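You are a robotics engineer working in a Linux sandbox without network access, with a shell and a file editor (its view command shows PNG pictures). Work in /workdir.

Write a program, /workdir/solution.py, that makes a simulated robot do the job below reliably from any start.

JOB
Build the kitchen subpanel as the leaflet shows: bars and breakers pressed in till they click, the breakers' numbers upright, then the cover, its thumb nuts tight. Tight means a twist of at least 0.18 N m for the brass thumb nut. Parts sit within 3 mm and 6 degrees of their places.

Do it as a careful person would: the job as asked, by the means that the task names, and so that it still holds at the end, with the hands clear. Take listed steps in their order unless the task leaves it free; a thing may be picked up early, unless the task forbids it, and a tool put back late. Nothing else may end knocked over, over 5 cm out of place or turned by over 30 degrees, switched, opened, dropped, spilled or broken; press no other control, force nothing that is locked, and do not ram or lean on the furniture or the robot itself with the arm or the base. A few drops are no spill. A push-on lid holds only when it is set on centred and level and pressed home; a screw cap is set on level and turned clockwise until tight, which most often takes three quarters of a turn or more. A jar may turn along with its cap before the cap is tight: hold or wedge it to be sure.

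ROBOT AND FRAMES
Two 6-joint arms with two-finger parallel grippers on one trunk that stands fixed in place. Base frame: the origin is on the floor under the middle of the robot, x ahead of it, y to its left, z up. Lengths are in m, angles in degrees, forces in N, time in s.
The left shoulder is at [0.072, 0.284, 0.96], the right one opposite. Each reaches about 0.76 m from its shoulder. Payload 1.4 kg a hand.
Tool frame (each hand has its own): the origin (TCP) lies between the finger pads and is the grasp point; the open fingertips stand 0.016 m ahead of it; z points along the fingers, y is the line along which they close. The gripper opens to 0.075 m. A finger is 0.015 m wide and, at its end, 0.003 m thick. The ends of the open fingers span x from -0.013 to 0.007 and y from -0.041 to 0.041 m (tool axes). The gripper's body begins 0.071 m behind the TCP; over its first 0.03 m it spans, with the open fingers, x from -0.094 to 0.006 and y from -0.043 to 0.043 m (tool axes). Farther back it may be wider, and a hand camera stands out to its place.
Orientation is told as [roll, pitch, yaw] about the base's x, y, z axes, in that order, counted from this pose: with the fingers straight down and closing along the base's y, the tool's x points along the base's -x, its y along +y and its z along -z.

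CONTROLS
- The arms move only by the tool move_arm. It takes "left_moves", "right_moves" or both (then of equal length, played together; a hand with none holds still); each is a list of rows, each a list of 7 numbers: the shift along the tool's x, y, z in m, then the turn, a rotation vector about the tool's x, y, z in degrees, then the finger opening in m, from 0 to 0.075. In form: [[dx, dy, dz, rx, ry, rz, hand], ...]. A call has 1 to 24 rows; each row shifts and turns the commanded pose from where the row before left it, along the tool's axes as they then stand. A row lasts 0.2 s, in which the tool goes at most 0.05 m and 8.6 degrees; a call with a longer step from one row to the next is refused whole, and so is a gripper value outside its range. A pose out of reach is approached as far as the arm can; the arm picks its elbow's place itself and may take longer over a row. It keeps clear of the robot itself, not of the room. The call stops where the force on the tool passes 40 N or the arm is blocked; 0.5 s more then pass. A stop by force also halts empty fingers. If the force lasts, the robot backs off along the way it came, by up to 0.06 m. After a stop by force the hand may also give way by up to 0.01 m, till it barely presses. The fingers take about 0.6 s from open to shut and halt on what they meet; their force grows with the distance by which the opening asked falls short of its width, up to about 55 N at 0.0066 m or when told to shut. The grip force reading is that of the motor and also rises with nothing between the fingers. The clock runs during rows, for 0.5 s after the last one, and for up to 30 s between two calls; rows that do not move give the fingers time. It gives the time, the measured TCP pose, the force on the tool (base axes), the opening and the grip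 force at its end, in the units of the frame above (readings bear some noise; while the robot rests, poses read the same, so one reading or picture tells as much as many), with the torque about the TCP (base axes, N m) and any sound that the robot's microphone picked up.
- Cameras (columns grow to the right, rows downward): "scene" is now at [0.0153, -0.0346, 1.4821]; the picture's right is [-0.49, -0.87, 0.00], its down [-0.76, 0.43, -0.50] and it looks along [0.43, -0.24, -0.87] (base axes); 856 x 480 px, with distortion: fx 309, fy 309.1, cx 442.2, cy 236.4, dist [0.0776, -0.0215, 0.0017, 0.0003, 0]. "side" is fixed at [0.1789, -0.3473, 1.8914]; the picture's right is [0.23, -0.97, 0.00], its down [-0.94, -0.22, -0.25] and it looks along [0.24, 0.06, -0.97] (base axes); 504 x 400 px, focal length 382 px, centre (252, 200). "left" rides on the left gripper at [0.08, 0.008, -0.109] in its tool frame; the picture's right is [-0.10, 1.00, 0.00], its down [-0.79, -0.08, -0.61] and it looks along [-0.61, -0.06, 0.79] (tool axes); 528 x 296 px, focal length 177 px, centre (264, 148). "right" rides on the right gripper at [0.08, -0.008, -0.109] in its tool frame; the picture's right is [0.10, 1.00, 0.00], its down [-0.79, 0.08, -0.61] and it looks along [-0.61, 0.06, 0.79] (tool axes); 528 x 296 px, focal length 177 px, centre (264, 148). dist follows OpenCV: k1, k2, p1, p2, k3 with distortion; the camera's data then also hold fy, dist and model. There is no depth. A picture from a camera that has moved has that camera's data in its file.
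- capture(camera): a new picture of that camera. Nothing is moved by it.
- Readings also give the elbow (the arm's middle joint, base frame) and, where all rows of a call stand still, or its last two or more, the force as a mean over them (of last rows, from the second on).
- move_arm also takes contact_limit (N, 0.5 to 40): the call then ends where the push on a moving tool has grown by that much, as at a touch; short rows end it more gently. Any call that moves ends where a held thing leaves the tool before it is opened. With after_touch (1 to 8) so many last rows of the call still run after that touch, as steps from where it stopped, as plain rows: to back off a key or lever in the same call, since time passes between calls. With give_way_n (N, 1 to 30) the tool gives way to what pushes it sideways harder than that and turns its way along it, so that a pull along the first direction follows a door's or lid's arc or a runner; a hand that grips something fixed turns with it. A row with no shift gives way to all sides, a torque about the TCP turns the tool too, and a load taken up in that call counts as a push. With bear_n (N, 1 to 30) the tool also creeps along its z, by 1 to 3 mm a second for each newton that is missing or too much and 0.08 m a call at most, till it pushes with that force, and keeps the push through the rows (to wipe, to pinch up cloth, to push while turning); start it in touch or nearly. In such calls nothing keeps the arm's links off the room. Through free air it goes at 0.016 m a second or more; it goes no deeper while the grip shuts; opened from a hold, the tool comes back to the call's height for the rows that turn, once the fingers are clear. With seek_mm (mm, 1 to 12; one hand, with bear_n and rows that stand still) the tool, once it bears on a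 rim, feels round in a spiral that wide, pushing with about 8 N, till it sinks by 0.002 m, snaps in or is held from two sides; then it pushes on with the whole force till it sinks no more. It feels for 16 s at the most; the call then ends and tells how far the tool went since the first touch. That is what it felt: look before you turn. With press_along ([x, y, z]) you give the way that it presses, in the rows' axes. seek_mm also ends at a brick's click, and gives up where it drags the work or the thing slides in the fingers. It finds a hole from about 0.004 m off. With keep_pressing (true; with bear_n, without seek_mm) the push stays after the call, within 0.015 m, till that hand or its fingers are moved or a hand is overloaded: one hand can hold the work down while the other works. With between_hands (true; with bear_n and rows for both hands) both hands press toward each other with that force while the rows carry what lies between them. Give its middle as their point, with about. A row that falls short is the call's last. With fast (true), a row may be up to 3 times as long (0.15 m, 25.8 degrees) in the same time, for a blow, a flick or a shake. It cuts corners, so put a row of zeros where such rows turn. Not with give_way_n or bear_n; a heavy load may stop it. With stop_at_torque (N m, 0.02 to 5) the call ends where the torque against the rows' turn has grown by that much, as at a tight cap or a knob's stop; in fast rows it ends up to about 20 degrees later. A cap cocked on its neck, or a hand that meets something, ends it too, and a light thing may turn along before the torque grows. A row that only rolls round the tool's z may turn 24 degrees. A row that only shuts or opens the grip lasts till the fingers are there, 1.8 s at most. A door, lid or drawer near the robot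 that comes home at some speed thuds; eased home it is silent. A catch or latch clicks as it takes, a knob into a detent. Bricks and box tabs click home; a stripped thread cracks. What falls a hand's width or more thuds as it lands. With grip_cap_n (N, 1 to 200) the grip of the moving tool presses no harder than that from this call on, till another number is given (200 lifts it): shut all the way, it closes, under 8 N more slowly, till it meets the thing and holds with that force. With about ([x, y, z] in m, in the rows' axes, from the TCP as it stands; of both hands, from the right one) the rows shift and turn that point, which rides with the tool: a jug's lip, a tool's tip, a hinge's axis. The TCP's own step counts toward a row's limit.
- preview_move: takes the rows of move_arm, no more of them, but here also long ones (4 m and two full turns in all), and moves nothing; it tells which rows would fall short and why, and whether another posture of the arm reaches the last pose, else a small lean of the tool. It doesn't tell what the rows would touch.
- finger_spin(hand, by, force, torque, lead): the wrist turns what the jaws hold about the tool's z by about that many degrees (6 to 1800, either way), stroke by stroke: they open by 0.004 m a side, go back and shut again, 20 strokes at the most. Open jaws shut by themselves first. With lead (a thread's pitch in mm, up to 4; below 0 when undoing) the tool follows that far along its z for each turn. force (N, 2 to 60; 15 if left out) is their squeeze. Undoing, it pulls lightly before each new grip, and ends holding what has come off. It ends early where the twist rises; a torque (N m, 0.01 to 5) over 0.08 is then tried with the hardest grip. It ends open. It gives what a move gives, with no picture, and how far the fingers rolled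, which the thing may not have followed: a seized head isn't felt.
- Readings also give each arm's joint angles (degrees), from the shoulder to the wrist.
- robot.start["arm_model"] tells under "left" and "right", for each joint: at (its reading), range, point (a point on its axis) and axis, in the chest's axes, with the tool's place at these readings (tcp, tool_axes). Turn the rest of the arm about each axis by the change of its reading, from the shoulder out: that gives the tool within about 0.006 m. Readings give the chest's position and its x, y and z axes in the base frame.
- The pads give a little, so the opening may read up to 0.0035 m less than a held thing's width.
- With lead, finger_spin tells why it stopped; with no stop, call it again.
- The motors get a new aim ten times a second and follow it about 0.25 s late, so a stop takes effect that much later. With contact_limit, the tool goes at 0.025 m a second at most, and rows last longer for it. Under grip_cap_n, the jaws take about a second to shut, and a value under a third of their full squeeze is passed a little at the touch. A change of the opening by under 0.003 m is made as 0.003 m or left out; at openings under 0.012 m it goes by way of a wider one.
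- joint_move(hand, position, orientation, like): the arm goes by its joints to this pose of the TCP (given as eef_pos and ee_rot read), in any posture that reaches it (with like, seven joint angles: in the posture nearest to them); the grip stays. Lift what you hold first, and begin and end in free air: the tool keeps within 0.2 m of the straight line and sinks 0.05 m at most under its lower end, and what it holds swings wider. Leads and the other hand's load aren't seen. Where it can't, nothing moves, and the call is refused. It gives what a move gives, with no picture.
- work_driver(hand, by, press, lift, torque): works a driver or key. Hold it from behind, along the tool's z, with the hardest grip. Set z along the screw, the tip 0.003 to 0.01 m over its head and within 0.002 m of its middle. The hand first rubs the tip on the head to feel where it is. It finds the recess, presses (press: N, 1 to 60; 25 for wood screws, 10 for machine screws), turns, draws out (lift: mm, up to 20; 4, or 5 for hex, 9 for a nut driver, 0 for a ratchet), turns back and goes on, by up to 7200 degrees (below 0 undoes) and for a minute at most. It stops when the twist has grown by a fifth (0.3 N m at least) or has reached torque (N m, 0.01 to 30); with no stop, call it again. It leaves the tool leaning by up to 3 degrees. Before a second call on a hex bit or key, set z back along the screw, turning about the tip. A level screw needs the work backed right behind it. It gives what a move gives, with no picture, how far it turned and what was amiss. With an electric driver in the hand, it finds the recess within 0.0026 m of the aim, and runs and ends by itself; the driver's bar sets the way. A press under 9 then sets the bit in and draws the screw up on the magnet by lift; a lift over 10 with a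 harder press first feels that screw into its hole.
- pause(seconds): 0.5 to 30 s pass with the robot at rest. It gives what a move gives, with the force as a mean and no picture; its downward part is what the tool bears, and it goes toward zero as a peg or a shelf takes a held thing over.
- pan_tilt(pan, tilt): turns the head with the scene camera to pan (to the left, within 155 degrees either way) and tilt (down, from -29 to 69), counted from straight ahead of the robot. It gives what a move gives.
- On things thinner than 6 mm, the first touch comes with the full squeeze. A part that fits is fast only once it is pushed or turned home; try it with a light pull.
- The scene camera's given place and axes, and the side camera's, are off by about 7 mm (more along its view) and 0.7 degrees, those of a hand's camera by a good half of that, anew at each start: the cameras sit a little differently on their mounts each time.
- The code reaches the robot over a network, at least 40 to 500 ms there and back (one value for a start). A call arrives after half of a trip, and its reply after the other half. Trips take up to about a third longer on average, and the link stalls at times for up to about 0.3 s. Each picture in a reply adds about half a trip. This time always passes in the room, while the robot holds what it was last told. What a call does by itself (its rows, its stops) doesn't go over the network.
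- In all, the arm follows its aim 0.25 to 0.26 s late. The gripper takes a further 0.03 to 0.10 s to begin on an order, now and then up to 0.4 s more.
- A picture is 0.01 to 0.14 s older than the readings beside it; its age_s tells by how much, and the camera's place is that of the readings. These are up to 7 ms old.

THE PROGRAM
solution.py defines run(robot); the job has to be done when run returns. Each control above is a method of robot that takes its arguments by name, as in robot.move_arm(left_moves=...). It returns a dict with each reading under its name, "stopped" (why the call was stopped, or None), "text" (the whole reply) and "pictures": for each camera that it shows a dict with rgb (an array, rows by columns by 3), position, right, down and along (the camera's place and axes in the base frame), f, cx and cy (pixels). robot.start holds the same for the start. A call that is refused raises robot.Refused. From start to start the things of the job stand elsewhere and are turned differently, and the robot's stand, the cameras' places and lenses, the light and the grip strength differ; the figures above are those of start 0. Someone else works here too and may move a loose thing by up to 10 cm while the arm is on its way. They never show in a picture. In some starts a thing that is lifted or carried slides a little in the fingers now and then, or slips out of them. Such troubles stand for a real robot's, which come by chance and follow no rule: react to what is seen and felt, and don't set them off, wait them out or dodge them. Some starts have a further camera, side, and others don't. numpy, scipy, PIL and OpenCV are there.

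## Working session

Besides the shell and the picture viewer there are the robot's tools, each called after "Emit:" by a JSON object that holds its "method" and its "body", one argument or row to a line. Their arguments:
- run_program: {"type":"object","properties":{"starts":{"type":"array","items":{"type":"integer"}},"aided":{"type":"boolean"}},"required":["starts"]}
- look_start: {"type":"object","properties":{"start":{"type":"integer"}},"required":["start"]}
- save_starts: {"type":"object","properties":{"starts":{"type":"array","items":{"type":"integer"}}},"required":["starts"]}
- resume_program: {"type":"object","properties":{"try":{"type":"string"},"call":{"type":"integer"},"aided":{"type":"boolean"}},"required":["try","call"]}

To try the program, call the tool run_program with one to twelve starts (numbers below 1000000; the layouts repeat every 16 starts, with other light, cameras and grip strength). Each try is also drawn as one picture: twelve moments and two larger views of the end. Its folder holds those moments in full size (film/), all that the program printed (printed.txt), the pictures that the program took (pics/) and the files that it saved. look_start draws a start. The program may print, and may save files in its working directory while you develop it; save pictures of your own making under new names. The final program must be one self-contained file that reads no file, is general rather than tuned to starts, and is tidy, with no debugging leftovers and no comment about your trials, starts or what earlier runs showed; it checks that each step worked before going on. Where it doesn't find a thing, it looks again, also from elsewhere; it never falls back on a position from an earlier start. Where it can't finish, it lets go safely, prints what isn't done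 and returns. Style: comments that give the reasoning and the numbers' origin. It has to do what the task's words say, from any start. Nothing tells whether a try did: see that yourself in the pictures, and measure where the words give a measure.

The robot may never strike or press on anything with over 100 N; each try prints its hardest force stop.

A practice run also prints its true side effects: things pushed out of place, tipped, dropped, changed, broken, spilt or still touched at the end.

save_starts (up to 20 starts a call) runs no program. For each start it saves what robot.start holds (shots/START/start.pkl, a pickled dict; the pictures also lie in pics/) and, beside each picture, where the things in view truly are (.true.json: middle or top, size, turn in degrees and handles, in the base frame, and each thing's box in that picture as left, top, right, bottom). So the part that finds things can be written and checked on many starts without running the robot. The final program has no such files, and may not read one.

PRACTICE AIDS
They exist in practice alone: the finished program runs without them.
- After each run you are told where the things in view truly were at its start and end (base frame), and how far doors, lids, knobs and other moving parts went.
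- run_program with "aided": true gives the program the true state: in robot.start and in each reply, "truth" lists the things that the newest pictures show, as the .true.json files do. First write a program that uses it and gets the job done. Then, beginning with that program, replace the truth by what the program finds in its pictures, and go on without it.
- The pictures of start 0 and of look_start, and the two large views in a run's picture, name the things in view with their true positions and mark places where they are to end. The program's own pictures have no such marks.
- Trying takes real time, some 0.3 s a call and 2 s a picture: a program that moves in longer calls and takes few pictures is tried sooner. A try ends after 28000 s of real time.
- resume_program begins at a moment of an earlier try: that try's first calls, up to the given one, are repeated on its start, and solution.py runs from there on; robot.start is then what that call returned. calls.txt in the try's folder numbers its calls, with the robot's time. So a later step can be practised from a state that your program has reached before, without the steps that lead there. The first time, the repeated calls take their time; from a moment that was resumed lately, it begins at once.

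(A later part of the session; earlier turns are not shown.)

```bash
cd /workdir; cat src/arm.py src/room.py src/grips.py
```

```text
from parts import *

# Friction holds each joint about this far behind its command; joint 1 also has slack between motor and link.
FRICTION = rad([0.2, 0.45, 0.35, 0.2, 0.26, 0.3])
SLACK = rad([0.15, 0, 0, 0, 0, 0])


class Arm:
    """One arm: turns its readings into true poses, and true poses into rows of move_arm."""

    def __init__(self, robot, hand):
        self.robot, self.hand, self.mount = robot, hand, mount(hand)
        # Unknown and learnt from pictures: six joint offsets and the shift of the arm's base.
        self.bias, self.doubt = np.zeros(9), np.diag(np.r_[rad([2.0] * 6), [0.015] * 3] ** 2)
        self.fix, self.lag, self.play = np.eye(4), np.zeros(6), np.zeros(6)
        self.read = inverse(hand, tool_pose(robot.start, hand))[0]
        self.take(robot.start)
        self.opening = min(self.width, 0.075)

    def take(self, reply):
        read = inverse(self.hand, tool_pose(reply, self.hand))[0]
        self.play = np.clip(self.play + read - self.read, -SLACK, SLACK)
        self.read, self.reply, self.width = read, reply, reply[self.hand + "_gripper_width"]
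        self.force = np.array(reply.get(self.hand + "_mean force", reply[self.hand + "_ft_force"]))

    def joints(self):
        return self.read - self.play + self.bias[:6]

    def place(self, joints):
        return self.fix @ pose(self.bias[6:]) @ forward(self.hand, joints)

    def tool(self):
        return self.place(self.joints())

    def solve(self, T):
        return inverse(self.hand, inv(self.fix @ pose(self.bias[6:])) @ T)

    def picture(self):
        cam = Camera(self.robot.capture(camera=self.hand)["pictures"][self.hand])
        cam.T = self.tool() @ self.mount
        hide_gripper(cam, self.mount, self.width)
        return cam

    def learn(self, eye, spread):
        """Kalman update of the bias from a camera pose that a picture of the box gave."""
        def expected(bias):
            return pose(bias[6:]) @ forward(self.hand, self.read - self.play + bias[:6]) @ self.mount

        def gap(A, B):
            return np.r_[(inv(A) @ B)[:3, 3], logm(A[:3, :3].T @ B[:3, :3])]

        T = expected(self.bias)
        J = np.array([gap(T, expected(self.bias + 1e-5 * e)) / 1e-5 for e in np.eye(9)]).T
        # What constant offsets don't explain: about 1 mm and 0.2 degrees.
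        S = J @ self.doubt @ J.T + spread + np.diag(np.r_[[0.001] * 3, rad([0.2] * 3)] ** 2)
        K = self.doubt @ J.T @ np.linalg.inv(S)
        self.bias, self.doubt = self.bias + K @ gap(T, eye), self.doubt - K @ S @ K.T

    def believe(self, eye):
        """Takes a camera pose seen in a picture as the truth for the moves close by."""
        self.fix = eye @ inv(self.tool() @ self.mount) @ self.fix

    def rows(self, joints, shift, turn):
        """How many rows of this shift (m) and turn (degrees) each step between the joint angles takes."""
        T = forward(self.hand, joints)
        D = inv(T[:-1]) @ T[1:]
        return np.maximum(np.linalg.norm(D[:, :3, 3], axis=1) / shift, np.linalg.norm(logm(D[:, :3, :3]), axis=1) / rad(turn))

    def follow(self, joints, speed=0.2, rest=0, **options):
        """Runs through true joint angles at this speed (m/s) at most. Returns why it stopped, or None."""
        way = np.array([self.joints()] + list(joints))
        fine = np.concatenate([way[:1]] + [np.linspace(a, b, 25)[1:] for a, b in zip(way, way[1:])])
        rows = np.r_[0, np.cumsum(self.rows(fine, 0.2 * speed, 7.5) + 1e-9)]
        marks = np.linspace(0, rows[-1], int(rows[-1]) + 2)
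        way = np.stack([np.interp(marks, rows, column) for column in fine.T], 1)
        # Each moving joint is led by its friction and slack; one that is to stay has its command centred.
        lead, aims = np.zeros(6), [self.read + self.lag]
        for k in range(1, len(way)):
            step = way[min(k + 1, len(way) - 1)] - way[k - 1]
            lead = np.where(np.abs(step) > rad(0.06), np.sign(step), lead)
            aims.append(way[k] - self.bias[:6] + lead * FRICTION + np.where(lead == 0, self.play, lead * SLACK))
        # The lead may make a row longer than move_arm takes (0.05 m, 8.6 degrees): such rows are split.
        pieces = self.rows(np.array(aims), 0.048, 8.3).astype(int) + 1
        T = forward(self.hand, np.concatenate([aims[:1]] + [np.linspace(a, b, n + 1)[1:] for a, b, n in zip(aims, aims[1:], pieces)]))
        moves = [[*D[:3, 3], *np.degrees(logm(D[:3, :3])), self.opening] for D in inv(T[:-1]) @ T[1:]]
        stopped = self.send(moves + [[0] * 6 + [self.opening]] * rest, **options)
        self.lag = np.zeros(6) if stopped else np.clip(aims[-1] - self.read, -1.3 * FRICTION, 1.3 * FRICTION)
        return stopped

    def send(self, moves, **options):
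        for k in range(0, len(moves), 24):
            self.take(self.robot.move_arm(**{self.hand + "_moves": np.array(moves[k:k + 24], float).tolist()}, **options))
            if self.reply["stopped"]:
                return self.reply["stopped"]
        return None

    def line(self, *poses, speed=0.1, **options):
        """Moves the tool along straight lines through true poses."""
        steps, start = [], self.tool()
        for T in poses:
            shift, turn = T[:3, 3] - start[:3, 3], logm(start[:3, :3].T @ T[:3, :3])
            n = int(max(np.linalg.norm(shift) / 0.01, np.linalg.norm(turn) / rad(4))) + 1
            steps += [pose(start[:3, 3] + shift * k / n, start[:3, :3] @ expm(turn * k / n)) for k in range(1, n + 1)]
            start = T
        return self.follow(self.solve(np.array(steps))[0], speed, **options)

    def grip(self, opening, **options):
        self.opening = float(np.clip(opening, 0, 0.075))
        return self.send([[0] * 6 + [self.opening]], **options)
from arm import *

BENCH = 0.73
# What stands round the box on the bench, as keep-out volumes in the box's frame: the shelf with its leaflets and posts,
# the bottle, the tap, the cartons.
FURNISHINGS = [block("bench", (200, 450), 950, (88, 450)), block("bench", (200, 250), (-265, -220), (0, 90)),
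               block("bench", (200, 250), (355, 400), (0, 90)), block("bench", (-80, -40), (-520, -480), (0, 74)),
               block("bench", (-100, 20), (-700, -580), (0, 20)), block("bench", (-70, 160), (-670, -610), (0, 175)),
               block("bench", (-170, 85), (465, 530), (0, 28))]
BENCH_FRONT = -0.245
TRUNK = [block("bench", (-200, 130), 190, (0, 1600))]
BOX_SOLID = frame("steel", 100, 150, (0, RIM), 3) + [block("steel", 80, 135, (0, 27.5))] + [
    b for x, y in STUDS for b in (block("steel", (x - 15, x + 15), (y - 15, y + 15), (RIM - 2, RIM)), disc("tin", x, y, 3, (RIM, 78)))]


def gripper_balls():
    """Balls that fill the shut gripper: x, y, z, radius (tool frame), and the share of the opening by which each moves."""
    balls = []
    for z in np.array([14.6, 11, 7, 1, -7, -16, -27, -40, -55]) / 1000:
        x0, x1, thick = (np.interp(-z, -FINGER[:, 0], FINGER[:, k]) for k in (1, 2, 3))
        r = thick / 2
        for x in np.linspace(x0 + r, x1 - r, int((x1 - x0 - thick) / max(0.008, 1.7 * r)) + 2):
            balls += [(x, side * r, z, r, side / 2) for side in (-1, 1)]
    # The body, its motor, the wrist and the camera on its stick, each with 3 mm to spare: they are placed less exactly.
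    balls += [(x, y, -0.086, 0.019, 0) for x in (-0.079, -0.056, -0.032, -0.009) for y in (-0.028, 0, 0.028)]
    balls += [(x, y, z, 0.007, 0) for x in (-0.091, 0.003) for y in (-0.041, 0.041) for z in (-0.074, -0.098)]
    balls += [(-CRANK, 0, -0.125, 0.04, 0), (-CRANK, 0, -HAND, 0.043, 0), (0.08, 0, -0.112, 0.025, 0),
              (0.048, 0, -0.12, 0.018, 0), (0.015, 0, -0.12, 0.018, 0)]
    return np.array(balls)


GRIPPER = gripper_balls()


def hand_balls(opening):
    """The gripper's balls (x, y, z, radius) at this opening, or at each of several."""
    return GRIPPER[:, :4] + np.multiply.outer(opening, GRIPPER[:, 4:] * (0, 1, 0, 0))


def hand_gap(T, opening, solids):
    """The least gap between the gripper and the solids, for each of the tool poses."""
    return clearance(apply(T, hand_balls(opening)[..., :3]), GRIPPER[:, 3], solids)


def up(T, height):
    return pose((0, 0, height)) @ T


def back(T, distance):
    return T @ pose((0, 0, -distance))


def skin(shape):
    """Points (as balls) over a held thing's bounding box."""
    ticks = [np.linspace(a, b, int((b - a) / 0.025) + 2) for a, b in zip(shape.low, shape.high)]
    P = np.stack(np.meshgrid(*ticks), -1).reshape(-1, 3)
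    return np.c_[P, np.zeros(len(P))]


def clearance(P, radii, solids, most=0.03):
    """Per row of P (rows, balls, 3): the least gap between its balls and the solids, given as (blocks, pose)."""
    flat, r = P.reshape(-1, 3).astype(np.float32), np.tile(radii.astype(np.float32), len(P))
    gap = np.full(len(flat), most, np.float32)
    x, y, z = (np.ascontiguousarray(flat[:, k]) for k in range(3))
    sole, wide = z - r - most, radii.max() + most
    for blocks, T in solids:
        lo, hi = np.array([b[0] for b in blocks]), np.array([b[1] for b in blocks])
        mid, half = apply(T, (lo.min(0) + hi.max(0)) / 2), np.abs(T[:3, :3]) @ (hi.max(0) - lo.min(0)) / 2
        near = np.nonzero((sole < mid[2] + half[2]) & (np.abs(y - np.float32(mid[1])) < half[1] + wide))[0]
        near = near[np.abs(x[near] - mid[0]) < half[0] + r[near] + most]
        if len(near):
            Q = apply(inv(T), flat[near]).T.astype(np.float32)
            least = gap[near] + r[near]
            for a, b in zip(lo.astype(np.float32), hi.astype(np.float32)):
                d = np.maximum(a[:, None] - Q, Q - b[:, None])
                least = np.minimum(least, np.sqrt((np.maximum(d, 0) ** 2).sum(0)) + np.minimum(d.max(0), 0))
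            gap[near] = least - r[near]
    return gap.reshape(P.shape[:2]).min(1)


def link_balls(arm, joints):
    """Centres of balls of 0.04 m round the forearm and the wrist's first link."""
    frames = chain(arm.hand, joints)
    elbow, knuckle, wrist = (frames[k][..., :3, 3] + arm.bias[6:] for k in (2, 3, 4))
    return np.stack([elbow, (elbow + knuckle) / 2, (elbow + 3 * knuckle) / 4, knuckle, (knuckle + wrist) / 2], -2)


def strain(joints, spare):
    """A cost for postures near a joint's end or at full stretch; infinite where the arm can't work."""
    margin = np.minimum(joints - LOW, HIGH - joints).min(-1)
    cost = np.maximum(1 - margin / rad(15), 0) ** 2 + 2 * np.maximum(1 - spare / 0.03, 0) ** 2
    return np.where((margin > rad(4)) & (spare > 0.005) & (np.abs(joints[..., 0]) < rad(80)), cost, np.inf)


def route(arm, goal, solids, balls):
    """Joint waypoints to the goal that keep the balls (tool frame) and the links clear, or None."""
    start, best = arm.joints(), (np.inf, None)

    def lifted(q, by):
        # Leaning the upper arm back lifts the hand from any posture; the wrist keeps the tool's slant while it can.
        back = q + by * np.array([0, -1, 0.3, 0, 0, 0])
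        back[3] = min(q[3] + 0.7 * by, max(q[3], HIGH[3] - rad(5)))
        return np.clip(back, np.minimum(LOW + rad(4), q), np.maximum(HIGH - rad(4), q))

    def gaps(way):
        P = apply(arm.place(way), balls[:, :3])
        return P, np.minimum(clearance(P, balls[:, 3], solids), clearance(link_balls(arm, way), np.full(5, 0.04), solids))

    lifts = (0, 0.06, 0.14, 0.26, 0.42, 0.65)
    for a, b in sorted(((a, b) for a in lifts for b in lifts), key=sum):
        if 2 * (a + b) >= best[0]:
            break
        marks = [start] + [lifted(q, by) for q, by in ((start, a), (goal, b)) if by] + [goal]
        way = np.concatenate([np.linspace(p, q, int(np.abs(q - p).max() / 0.03) + 2) for p, q in zip(marks, marks[1:])])
        P, gap = gaps(way)
        # 25 mm of room are wanted, since the arm trails its command; the ends may be as tight as they are.
        gone = np.r_[0, np.cumsum(np.linalg.norm(np.diff(P, axis=0), axis=2).max(1))]
        short = (np.minimum(np.minimum(gap[0] + 0.2 * gone, gap[-1] + 0.2 * (gone[-1] - gone)), 0.025) - gap).max()
        if gap.min() > min(gap[0], gap[-1], 0.008) - 0.001 and 2 * (a + b) + 200 * short < best[0]:
            best = 2 * (a + b) + 200 * short, marks[1:]
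    return best[1]
from room import *

# The place on a pad that grips: the middle of its last 10 mm.
PAD = np.array([-0.001, 0, 0.011])
FINGERS = GRIPPER[(GRIPPER[:, 4] != 0) & (GRIPPER[:, 2] > 0)]


def grips(axis, width, bites, risk=0.0, fitting=False, step=10):
    """Grasps that close along one of a part's axes with the pads at the bites (mm), from all round that axis.

    Each is (tool pose in the part's frame, width, risk, whether the part may be fitted with it).
    For fitting, a bite's height is that of the fingers' lowest point, since that is what must clear the neighbours."""
    y, first = np.eye(3)[axis], -np.eye(3)[0 if axis == 2 else 2]
    turns = [np.c_[np.cross(s * y, z), s * y, z] for z in rot(axis, rad(np.arange(0, 360, step))) @ first for s in (1, -1)]
    tools = [pose(np.array(bite) / 1000 - R @ PAD, R) for bite in bites for R in turns]
    if fitting:
        tools = [up(T, -(((FINGERS[:, :3] - PAD) @ T[2, :3]) - FINGERS[:, 3]).min()) for T in tools if T[2, 2] < -0.45]
    return [(T, width / 1000, risk, fitting) for T in tools]


class Kind:
    """A kind of part: its shape, the ways it rests on the bench, and the ways to hold it."""

    def __init__(self, blocks, rests, grasps, alike=1, step=0.002):
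        self.shape = shape = Shape(blocks, step)
        self.blocks = [b for b in blocks if b[1][2] - b[0][2] > 0.001]
        self.middle, self.size = (shape.low + shape.high) / 2, shape.high - shape.low
        self.rests = np.array([pose((0, 0, np.abs(R[2]) @ self.size / 2) - R @ self.middle, R) for R, _ in rests])
        self.fees = np.array([fee for _, fee in rests])
        self.turns = pose((0, 0, 0), rot(2, np.arange(alike) * 2 * np.pi / alike))
        tools, widths, risks, final = (np.array(v) for v in zip(*grasps))
        # With the jaws 2.5 mm off the part's faces, all else of the part has to be 2 mm from the gripper.
        keep = hand_gap(tools, widths + 0.005, [(self.blocks, np.eye(4))]) > 0.002
        keep &= np.any([self.above_bench(T, tools, widths) for T in self.rests], 0)
        self.tools, self.widths, self.risks, self.final = tools[keep], widths[keep], risks[keep], final[keep]

    @staticmethod
    def above_bench(T, tools, widths):
        """Which grasps of a part resting at T point downward and keep the gripper off the bench."""
        tools = T @ tools
        return ((apply(tools, hand_balls(widths)[..., :3])[..., 2] - GRIPPER[:, 3]).min(1) > 0.0015) & (tools[:, 2, 2] < -0.2)


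# Ways to rest, each with the planner's fee for putting a part down so (infinite: it is only found so).
UPRIGHT = [(np.eye(3), 0.0)]
ON_SIDE = [(rot(0, rad(a)), 0.0) for a in (90, -90)]


def breaker(paint, poles):
    width, sides = poles * PITCH - 0.8, (0,) if poles == 1 else (-13, 0, 13)
    # Fitted by the number's half of the nose, shallow enough that the neighbours stop the fingers only 10 mm short.
    grasps = grips(1, width, [(7, 0, 51)], 0, True) + grips(1, width, [(x, 0, 32) for x in (-25, 25)], 0.2, step=15)
    grasps += grips(0, 40, [(0, y, 54.5) for y in sides], 0.1)
    grasps += grips(2, 44.3, [(x, y, 22.15) for x in (-31, 31) for y in sides], 0.2)
    return Kind(breaker_blocks(paint, poles), UPRIGHT + ON_SIDE + [(rot(1, rad(a)), 0.2) for a in (90, -90)], grasps)


def bar(paint, half):
    grasps = grips(0, 14, [(0, 0, 10)], 0, True) + grips(0, 14, [(0, s * half / 2, 10) for s in (-1, 1)], 0.3, True)
    grasps += grips(0, 14, [(0, s * half / 2, 11.5) for s in (-1, 1)], 0.1)
    grasps += grips(2, 23, [(x, s * 0.6 * half, 11.5) for x in (-2.5, 2.5) for s in (-1, 0, 1)], 0.1)
    if half < 36:
        grasps += grips(1, 2 * half, [(x, 0, 14) for x in (-2.5, 2.5)], 0.8)
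    rests = UPRIGHT + [(rot(1, rad(a)), 0.0) for a in (90, -90)] + [(rot(0, rad(a)), 0.5) for a in (90, -90)]
    return Kind(bar_blocks(paint, half), rests, grasps, 2)


KINDS = {"ground bar": bar("brass", 50), "neutral bar": bar("tin", 35), "green breaker": breaker("green", 2),
         **{paint + " breaker": breaker(paint, 1) for paint in ("red", "blue", "white")},
         "cover": Kind(cover_blocks(), UPRIGHT, grips(0, 11, [(x, 0, 5) for x in (-40, 40)], 0, True, 5), step=0.004),
         "thumb nut": Kind(nut_blocks(), UPRIGHT, grips(1, 26, [(0, 0, 3.5)], 0, True, 5), 24, 0.0015)}
```

```bash
cd /workdir; cat src/colours.py src/cell.py
```

```text
from grips import *

def tints(rgb):
    """Brightness and two tints, as logarithms; the offset keeps the grain of dark pixels down."""
    return np.log(np.asarray(rgb, np.float32) + 6) @ np.array([[1 / 3, 1, 0], [1 / 3, -1, 1], [1 / 3, 0, -1]], np.float32)


def bench_colour(pixels):
    """The bench's colour among pixels of it and of parts: in any light it is the warmest that covers much."""
    if len(pixels) < 300:
        return COLOURS[0, 0]
    warmth = tints(pixels) @ (0, 1, 1)
    return np.median(pixels[np.abs(warmth - np.percentile(warmth, 75, method="lower")) < 0.13], 0)


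def weigh_colours(cam, bench):
    """Gives the camera its odds: per pixel, for each paint on top and on a side, from -1 (surely not) to 1 (just so)."""
    seen = tints(cv2.GaussianBlur(cam.image, (0, 0), 0.6)) - tints(bench) + tints(COLOURS[0, 0])

    def likeness(colour, brightness, grain, fading):
        # Shade and glare change the brightness and how strong a tint is, but hardly which it is.
        mean = tints(colour)
        tint = mean * (0, 1, 1)
        spread = np.diag([brightness] + [grain + 0.05 * np.linalg.norm(tint)] * 2) ** 2 + fading ** 2 * np.outer(tint, tint)
        z = (seen - mean) @ np.linalg.cholesky(np.linalg.inv(spread)).astype(np.float32)
        q = 1 / (1 + np.einsum("...k,...k", z, z) / 5)
        return (q * q) * (q * q) / np.float32(np.linalg.det(spread) ** 0.5)

    likes = np.stack([likeness(*args) for top, side in COLOURS for args in ((top, 0.25, 0.025, 0.2), (side, 0.35, 0.05, 0.25))], -1)
    likes[..., 0] = likeness(COLOURS[0, 0], 0.3, 0.015, 0.08)
    # Brass that mirrors a lamp is too bright for the camera, and pales.
    likes[..., 2 * PAINTS.index("brass")] += likeness((260, 255, 175), 0.2, 0.05, 0.4)
    usual = 0.4 * likes[..., :1] + 0.6 * likes.mean(2, keepdims=True)
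    cam.odds = (likes - usual) / (likes + usual)


def cover_up(mask, cam, solids):
    """Marks the pixels that the solids, given as (blocks, pose), cover."""
    corners = np.indices((2, 2, 2)).reshape(3, -1).T
    for blocks, T in solids:
        for lo, hi, *_ in blocks:
            # Long blocks go in pieces, since the lens bends their outline and a part of them may lie behind the camera.
            cuts = ((hi - lo) / 0.16).astype(int) + 1
            cells = np.indices(cuts).reshape(3, -1).T[:, None] + corners
            Q = apply(inv(cam.T) @ T, lo + cells * (hi - lo) / cuts)
            for uv in cam.pixels(Q[Q[..., 2].max(1) > 0.02]).clip(-8000, 8000):
                cv2.fillConvexPoly(mask, cv2.convexHull((uv * 4).astype(np.int32)), 1, shift=2)
    return mask


class Look:
    """What a shape looks like from each of 218 directions: points spread evenly over its outline, with their paints.

    The first MARKS of them lie on its telltale paint."""
    MARKS, POINTS = 32, 112

    def __init__(self, shape, paint):
        self.shape, self.paint = shape, PAINTS.index(paint)
        self.middle, self.radius = (shape.low + shape.high) / 2, np.linalg.norm(shape.high - shape.low) / 2
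        self.points, self.paints = np.zeros((343, self.POINTS, 3), np.float32), np.zeros((343, self.POINTS), int)
        self.areas, self.normals = np.zeros((343, self.POINTS), np.float32), np.zeros_like(self.points)
        n = np.arange(2500)
        spiral = self.radius * np.sqrt(n / len(n))[:, None] * np.c_[np.cos(2.39996 * n), np.sin(2.39996 * n)]
        for k, cell in enumerate(np.indices((7, 7, 7)).reshape(3, -1).T - 3):
            if np.abs(cell).max() == 3:
                eye = self.middle + cell / np.linalg.norm(cell)
                rays = self.middle + spiral @ scipy.linalg.null_space(cell[None]).T - eye
                dist, paints, normals = shape.cast(eye, rays)
                for marks, span in ((True, slice(self.MARKS)), (False, slice(self.MARKS, None))):
                    hits = np.nonzero(np.isfinite(dist) & ((paints == self.paint) == marks))[0]
                    if len(hits):
                        some = hits[np.linspace(0, len(hits) - 1, len(self.paints[k, span])).astype(int)]
                        self.points[k, span], self.paints[k, span] = eye + rays[some] * dist[some, None], paints[some]
                        self.normals[k, span] = normals[some]
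                        self.areas[k, span] = np.pi * self.radius ** 2 * len(hits) / len(n) / len(some)

    def direction(self, eyes):
        v = eyes - self.middle
        return ((3 * v / np.abs(v).max(-1, keepdims=True)).round().astype(int) + 3) @ (49, 7, 1)

    def score(self, cams, poses):
        """Per pose: how much of the pictures bears it out, less what speaks against it, and how much of it is in view."""
        scores, shown = np.zeros(len(poses)), np.zeros(len(poses))
        for cam in cams:
            T = (inv(cam.T) @ poses).astype(np.float32)
            mid = apply(T, self.middle[None])[:, 0]
            near = np.nonzero((mid[:, 2] > 0.03) & (np.abs(cam.pixels(mid) - cam.c) < cam.c + 20).all(1))[0]
            k = self.direction(inv(T[near])[:, :3, 3])
            u, v = np.moveaxis((cam.pixels(apply(T[near], self.points[k])) + 0.5).astype(np.int32), -1, 0)
            u, v = u.clip(0, cam.w - 1), v.clip(0, cam.h - 1)
            # Near pictures count for more than far ones, and the telltale paint for three times its area.
            weights = self.areas[k] * cam.free[v, u] * (cam.f[0] / np.linalg.norm(mid[near], axis=1))[:, None]
            weights[:, :self.MARKS] *= 3
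            side = (self.normals[k] @ poses[near, 2, :3, None].astype(np.float32))[..., 0] < 0.5
            scores[near] += (weights * cam.odds[v, u, 2 * self.paints[k] + side]).sum(1)
            shown[near] += weights.sum(1)
        return scores, shown

    def seeds(self, cams, rests, count, rng):
        """Resting poses that put a point of the telltale paint on a pixel that looks like it."""
        masks = [cv2.morphologyEx((cam.odds[..., 2 * self.paint] * cam.free > 0.4).astype(np.uint8), cv2.MORPH_OPEN, np.ones((2, 2)))
                 for cam in cams]
        shares, found = np.sqrt([mask.sum() for mask in masks]), [np.zeros((0, 4, 4))]
        for cam, mask, share in zip(cams, masks, shares):
            if share:
                n = int(count * share / shares.sum()) + 1
                uv = rng.choice(np.argwhere(mask)[:, ::-1], n)
                T = pose((0, 0, BENCH), rot(2, rng.uniform(-np.pi, np.pi, n))) @ rng.choice(rests, n)
                k = self.direction(self.middle - (cam.rays(uv)[:, None] @ T[:, :3, :3])[:, 0])
                P = apply(T, self.points[k, rng.integers(self.MARKS, size=n)][:, None])[:, 0]
                found.append(pose(cam.on_plane(uv, P[:, 2]) - P) @ T)
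        return np.concatenate(found)

    def climb(self, cams, poses, rng, keep=6):
        """Takes the best few poses that are well apart to the nearest summits. Returns poses, scores and agreements."""
        scores, best = self.score(cams, poses)[0], []
        while len(best) < keep and np.isfinite(scores.max()):
            best.append(poses[scores.argmax()])
            scores[(np.abs(poses - best[-1])[:, :3] < (0.5, 0.5, 0.5, self.radius / 2)).all((1, 2))] = -np.inf
        best = np.array(best)
        for step in self.radius * np.array([0.16, 0.12, 0.08, 0.05, 0.03, 0.015]):
            moves = rng.normal(size=(len(best), 40, 3)) * step * (np.arange(40) > 0)[:, None]
            mid = apply(best, self.middle[None])
            tried = pose(mid + moves * (1, 1, 0), rot(2, 1.5 * moves[..., 2] / self.radius)) @ pose(-mid) @ best[:, None]
            scores = self.score(cams, tried.reshape(-1, 4, 4))[0].reshape(len(best), -1)
            best = tried[np.arange(len(best)), scores.argmax(1)]
        scores, shown = self.score(cams, best)
        order = np.argsort(-scores)
        return best[order], scores[order], (scores / (shown + 1e-9))[order]


TELLTALE = {"cover": "yellow", "green breaker": "green", "red breaker": "red", "blue breaker": "blue", "white breaker": "white",
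            "ground bar": "brass", "neutral bar": "tin", "thumb nut": "brass"}


@functools.cache
def look_of(name):
    return Look(KINDS[name].shape, TELLTALE[name])
from colours import *


class Thing:
    def __init__(self, name, T=None):
        self.name, self.T, self.home = name, T, False

    kind = property(lambda self: KINDS[self.name])
    shape = property(lambda self: self.kind.shape)


def planar(T, shift, turn, tip=0.0):
    """Prior spread (columns of a twist in T's axes) of a thing that rests on a level face."""
    R = T[:3, :3].T
    return np.block([[R * (shift, shift, tip * 0.03), np.zeros((3, 3))], [np.zeros((3, 3)), R * (tip, tip, turn)]])


def diagonal(*roots):
    return scipy.linalg.block_diag(*roots)


def loose(shift, turn):
    return np.diag([shift] * 3 + [rad(turn)] * 3)


class Cell:
    """The robot, what is known of the bench, and the moves and looks that all steps are made of."""

    def __init__(self, robot):
        self.robot, self.box, self.things = robot, None, []
        self.arms = [Arm(robot, "left"), Arm(robot, "right")]
        self.held, self.grasp = None, None  # the thing in a hand, and the tool's pose in that thing's frame

    def solids(self, *without):
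        top = [block("bench", (1000 * BENCH_FRONT, 250), 950, (-50, 0))]
        return [(top, self.box), (BOX_SOLID, self.box), (TRUNK, np.eye(4))] + [([b], self.box) for b in FURNISHINGS] + [
            (t.kind.blocks, t.T) for t in self.things if t.T is not None and t is not self.held and t not in without]

    def balls(self, arm):
        balls = hand_balls(arm.width)
        if self.held:
            load = skin(self.held.shape)
            balls = np.r_[balls, np.c_[apply(inv(self.grasp), load[:, :3]), load[:, 3]]]
        return balls

    def park(self, arm):
        goal = rad([65 if arm.hand == "left" else -65, -10, 10, -8, 0, 0])
        if np.abs(arm.joints() - goal).max() > rad(10):
            if self.box is None:
                arm.follow([np.r_[arm.joints()[0], goal[1:]], goal])
            else:
                self.travel(arm, goal)

    def travel(self, arm, goal):
        """Goes to these joint angles, with the other arm out of the way."""
        if abs(goal[0] - rad(65 if arm.hand == "left" else -65)) > 1e-9:
            self.park(self.arms[1 - self.arms.index(arm)])
        arm.fix = np.eye(4)
        way = route(arm, goal, self.solids(), self.balls(arm))
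        if way is None:
            raise RuntimeError("no route")
        if arm.follow(way):
            raise RuntimeError("stopped: " + arm.reply["stopped"])

    def settle(self, arm, T, within=0.001, tries=5):
        """Small moves till the tool is at T; each ends with a random error of about 1 mm, so several may be needed."""
        for _ in range(tries):
            now = arm.tool()
            if max(np.linalg.norm(now[:3, 3] - T[:3, 3]), 0.06 * np.linalg.norm(logm(now[:3, :3].T @ T[:3, :3]))) < within:
                return True
            arm.line(T)
        return False

    def viewpoint(self, arm, target, eye, roll=None, room=0.029):
        """Joint angles that bring the camera near the eye point, with the target above the fingers in its picture."""
        rng = np.random.default_rng(0)
        eyes = eye + rng.normal(size=(6000, 3)) * rng.uniform(0, 0.12, (6000, 1))
        sight = target - eyes
        sight /= np.linalg.norm(sight, axis=1, keepdims=True)
        right = np.cross(rng.normal(size=sight.shape), sight)
        right /= np.linalg.norm(right, axis=1, keepdims=True)
        T = pose(eyes, np.stack([right, np.cross(sight, right), sight], -1) @ rot(0, rad(-21))) @ inv(arm.mount)
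        joints, spare = arm.solve(T)
        cost = np.linalg.norm(eyes - eye, axis=1) + 0.03 * strain(joints, spare) + 0.01 * np.abs(joints[:, 4])
        cost += 0.01 * np.abs(joints[:, 5]) if roll is None else 0.05 * np.abs(joints[:, 5] - roll)
        order = np.argsort(cost)[:min(300, np.isfinite(cost).sum())]
        balls = self.balls(arm)
        clear = order[clearance(apply(T[order], balls[:, :3]), balls[:, 3], self.solids() + self.unseen()) > room]
        return joints[clear[0]] if len(clear) else None

    def unseen(self):
        """Till all things are found, the whole bench counts as covered to the height of the tallest."""
        known = self.things and all(t.T is not None for t in self.things)
        return [] if known else [([block("bench", 250, 950, (0, 105))], self.box)]

    def scene(self, cam=None, arm=None):
        """All placed things as (shape, pose), the box first, and the Things that go with them."""
        if self.held and arm:
            self.held.T = cam.T @ inv(arm.mount) @ inv(self.grasp)
        placed = [t for t in self.things if t.T is not None and (arm or t is not self.held)]
        return [(BOX, self.box)] + [(t.shape, t.T) for t in placed], [None] + placed

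    def locate(self, arm, cam, shift=0.003, turn=0.5):
        """Corrects the camera's pose by the box and what is fixed in it, if enough of that shows."""
        shapes, things = self.scene(cam, arm)
        guess = cam.T
        fit = Fit(cam, shapes, [k for k, t in enumerate(things) if t is None or t.home], [], loose(shift, turn), BENCH)
        if fit.count < 150 or fit.share[0] < 0.4:
            cam.T = guess
            return None
        arm.learn(cam.T, fit.spread)
        arm.believe(cam.T)
        return fit

    def calibrate(self, arm):
        """Four views of the box from different postures give the camera's mount and the joints' offsets."""
        side, views = 1 if arm.hand == "left" else -1, []
        for dx, dy, height, roll in ((-0.15, 0.1, 0.32, 0), (-0.05, 0.15, 0.27, 70), (-0.2, 0, 0.24, -60), (0, 0.05, 0.29, 0)):
            joints = self.viewpoint(arm, apply(self.box, (0, 0, 0.03)), apply(self.box, (dx, side * dy, height)), side * rad(roll))
            if joints is not None:
                self.travel(arm, joints)
                views.append((arm.picture(), arm.read, arm.play))
        arm.mount = true_mount(arm.hand, [v[0] for v in views], arm.width)
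        for k, (cam, arm.read, arm.play) in enumerate(views):
            arm.fix = np.eye(4)
            cam.T = arm.tool() @ arm.mount
            hide_gripper(cam, arm.mount, arm.width)
            self.locate(arm, cam, *((0.015, 2.5) if k == 0 else (0.007, 1.2)))
        return [v[0] for v in views]

    def refit(self, arm, cam, thing, shift=0.004, turn=4, tip=0.0):
        """Refines the pose of a resting thing in a picture. Returns the share of its edges that were found."""
        shapes, things = self.scene(cam, arm)
        k = things.index(thing)
        fit = Fit(cam, shapes, [k], [k], diagonal(np.zeros((6, 0)), planar(thing.T, shift, rad(turn), rad(tip))), BENCH)
        thing.T = fit.things[k][1]
        return fit

    def refit_held(self, arm, cam):
        """Refines the held thing's pose. Between flat pads it can slide two ways and turn about the closing axis."""
        shapes, things = self.scene(cam, arm)
        k, R, p = things.index(self.held), self.grasp[:3, :3], apply(self.grasp, (0, 0, 0.008))
        shift, turn = R * (0.002, 0.0005, 0.002), R * rad([1, 4, 1])
        root = np.block([[shift, np.cross(p, turn.T).T], [np.zeros((3, 3)), turn]])
        fit = Fit(cam, shapes, [k], [k], diagonal(np.zeros((6, 0)), root), BENCH)
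        self.grasp = inv(fit.things[k][1]) @ cam.T @ inv(arm.mount)
        return fit
```

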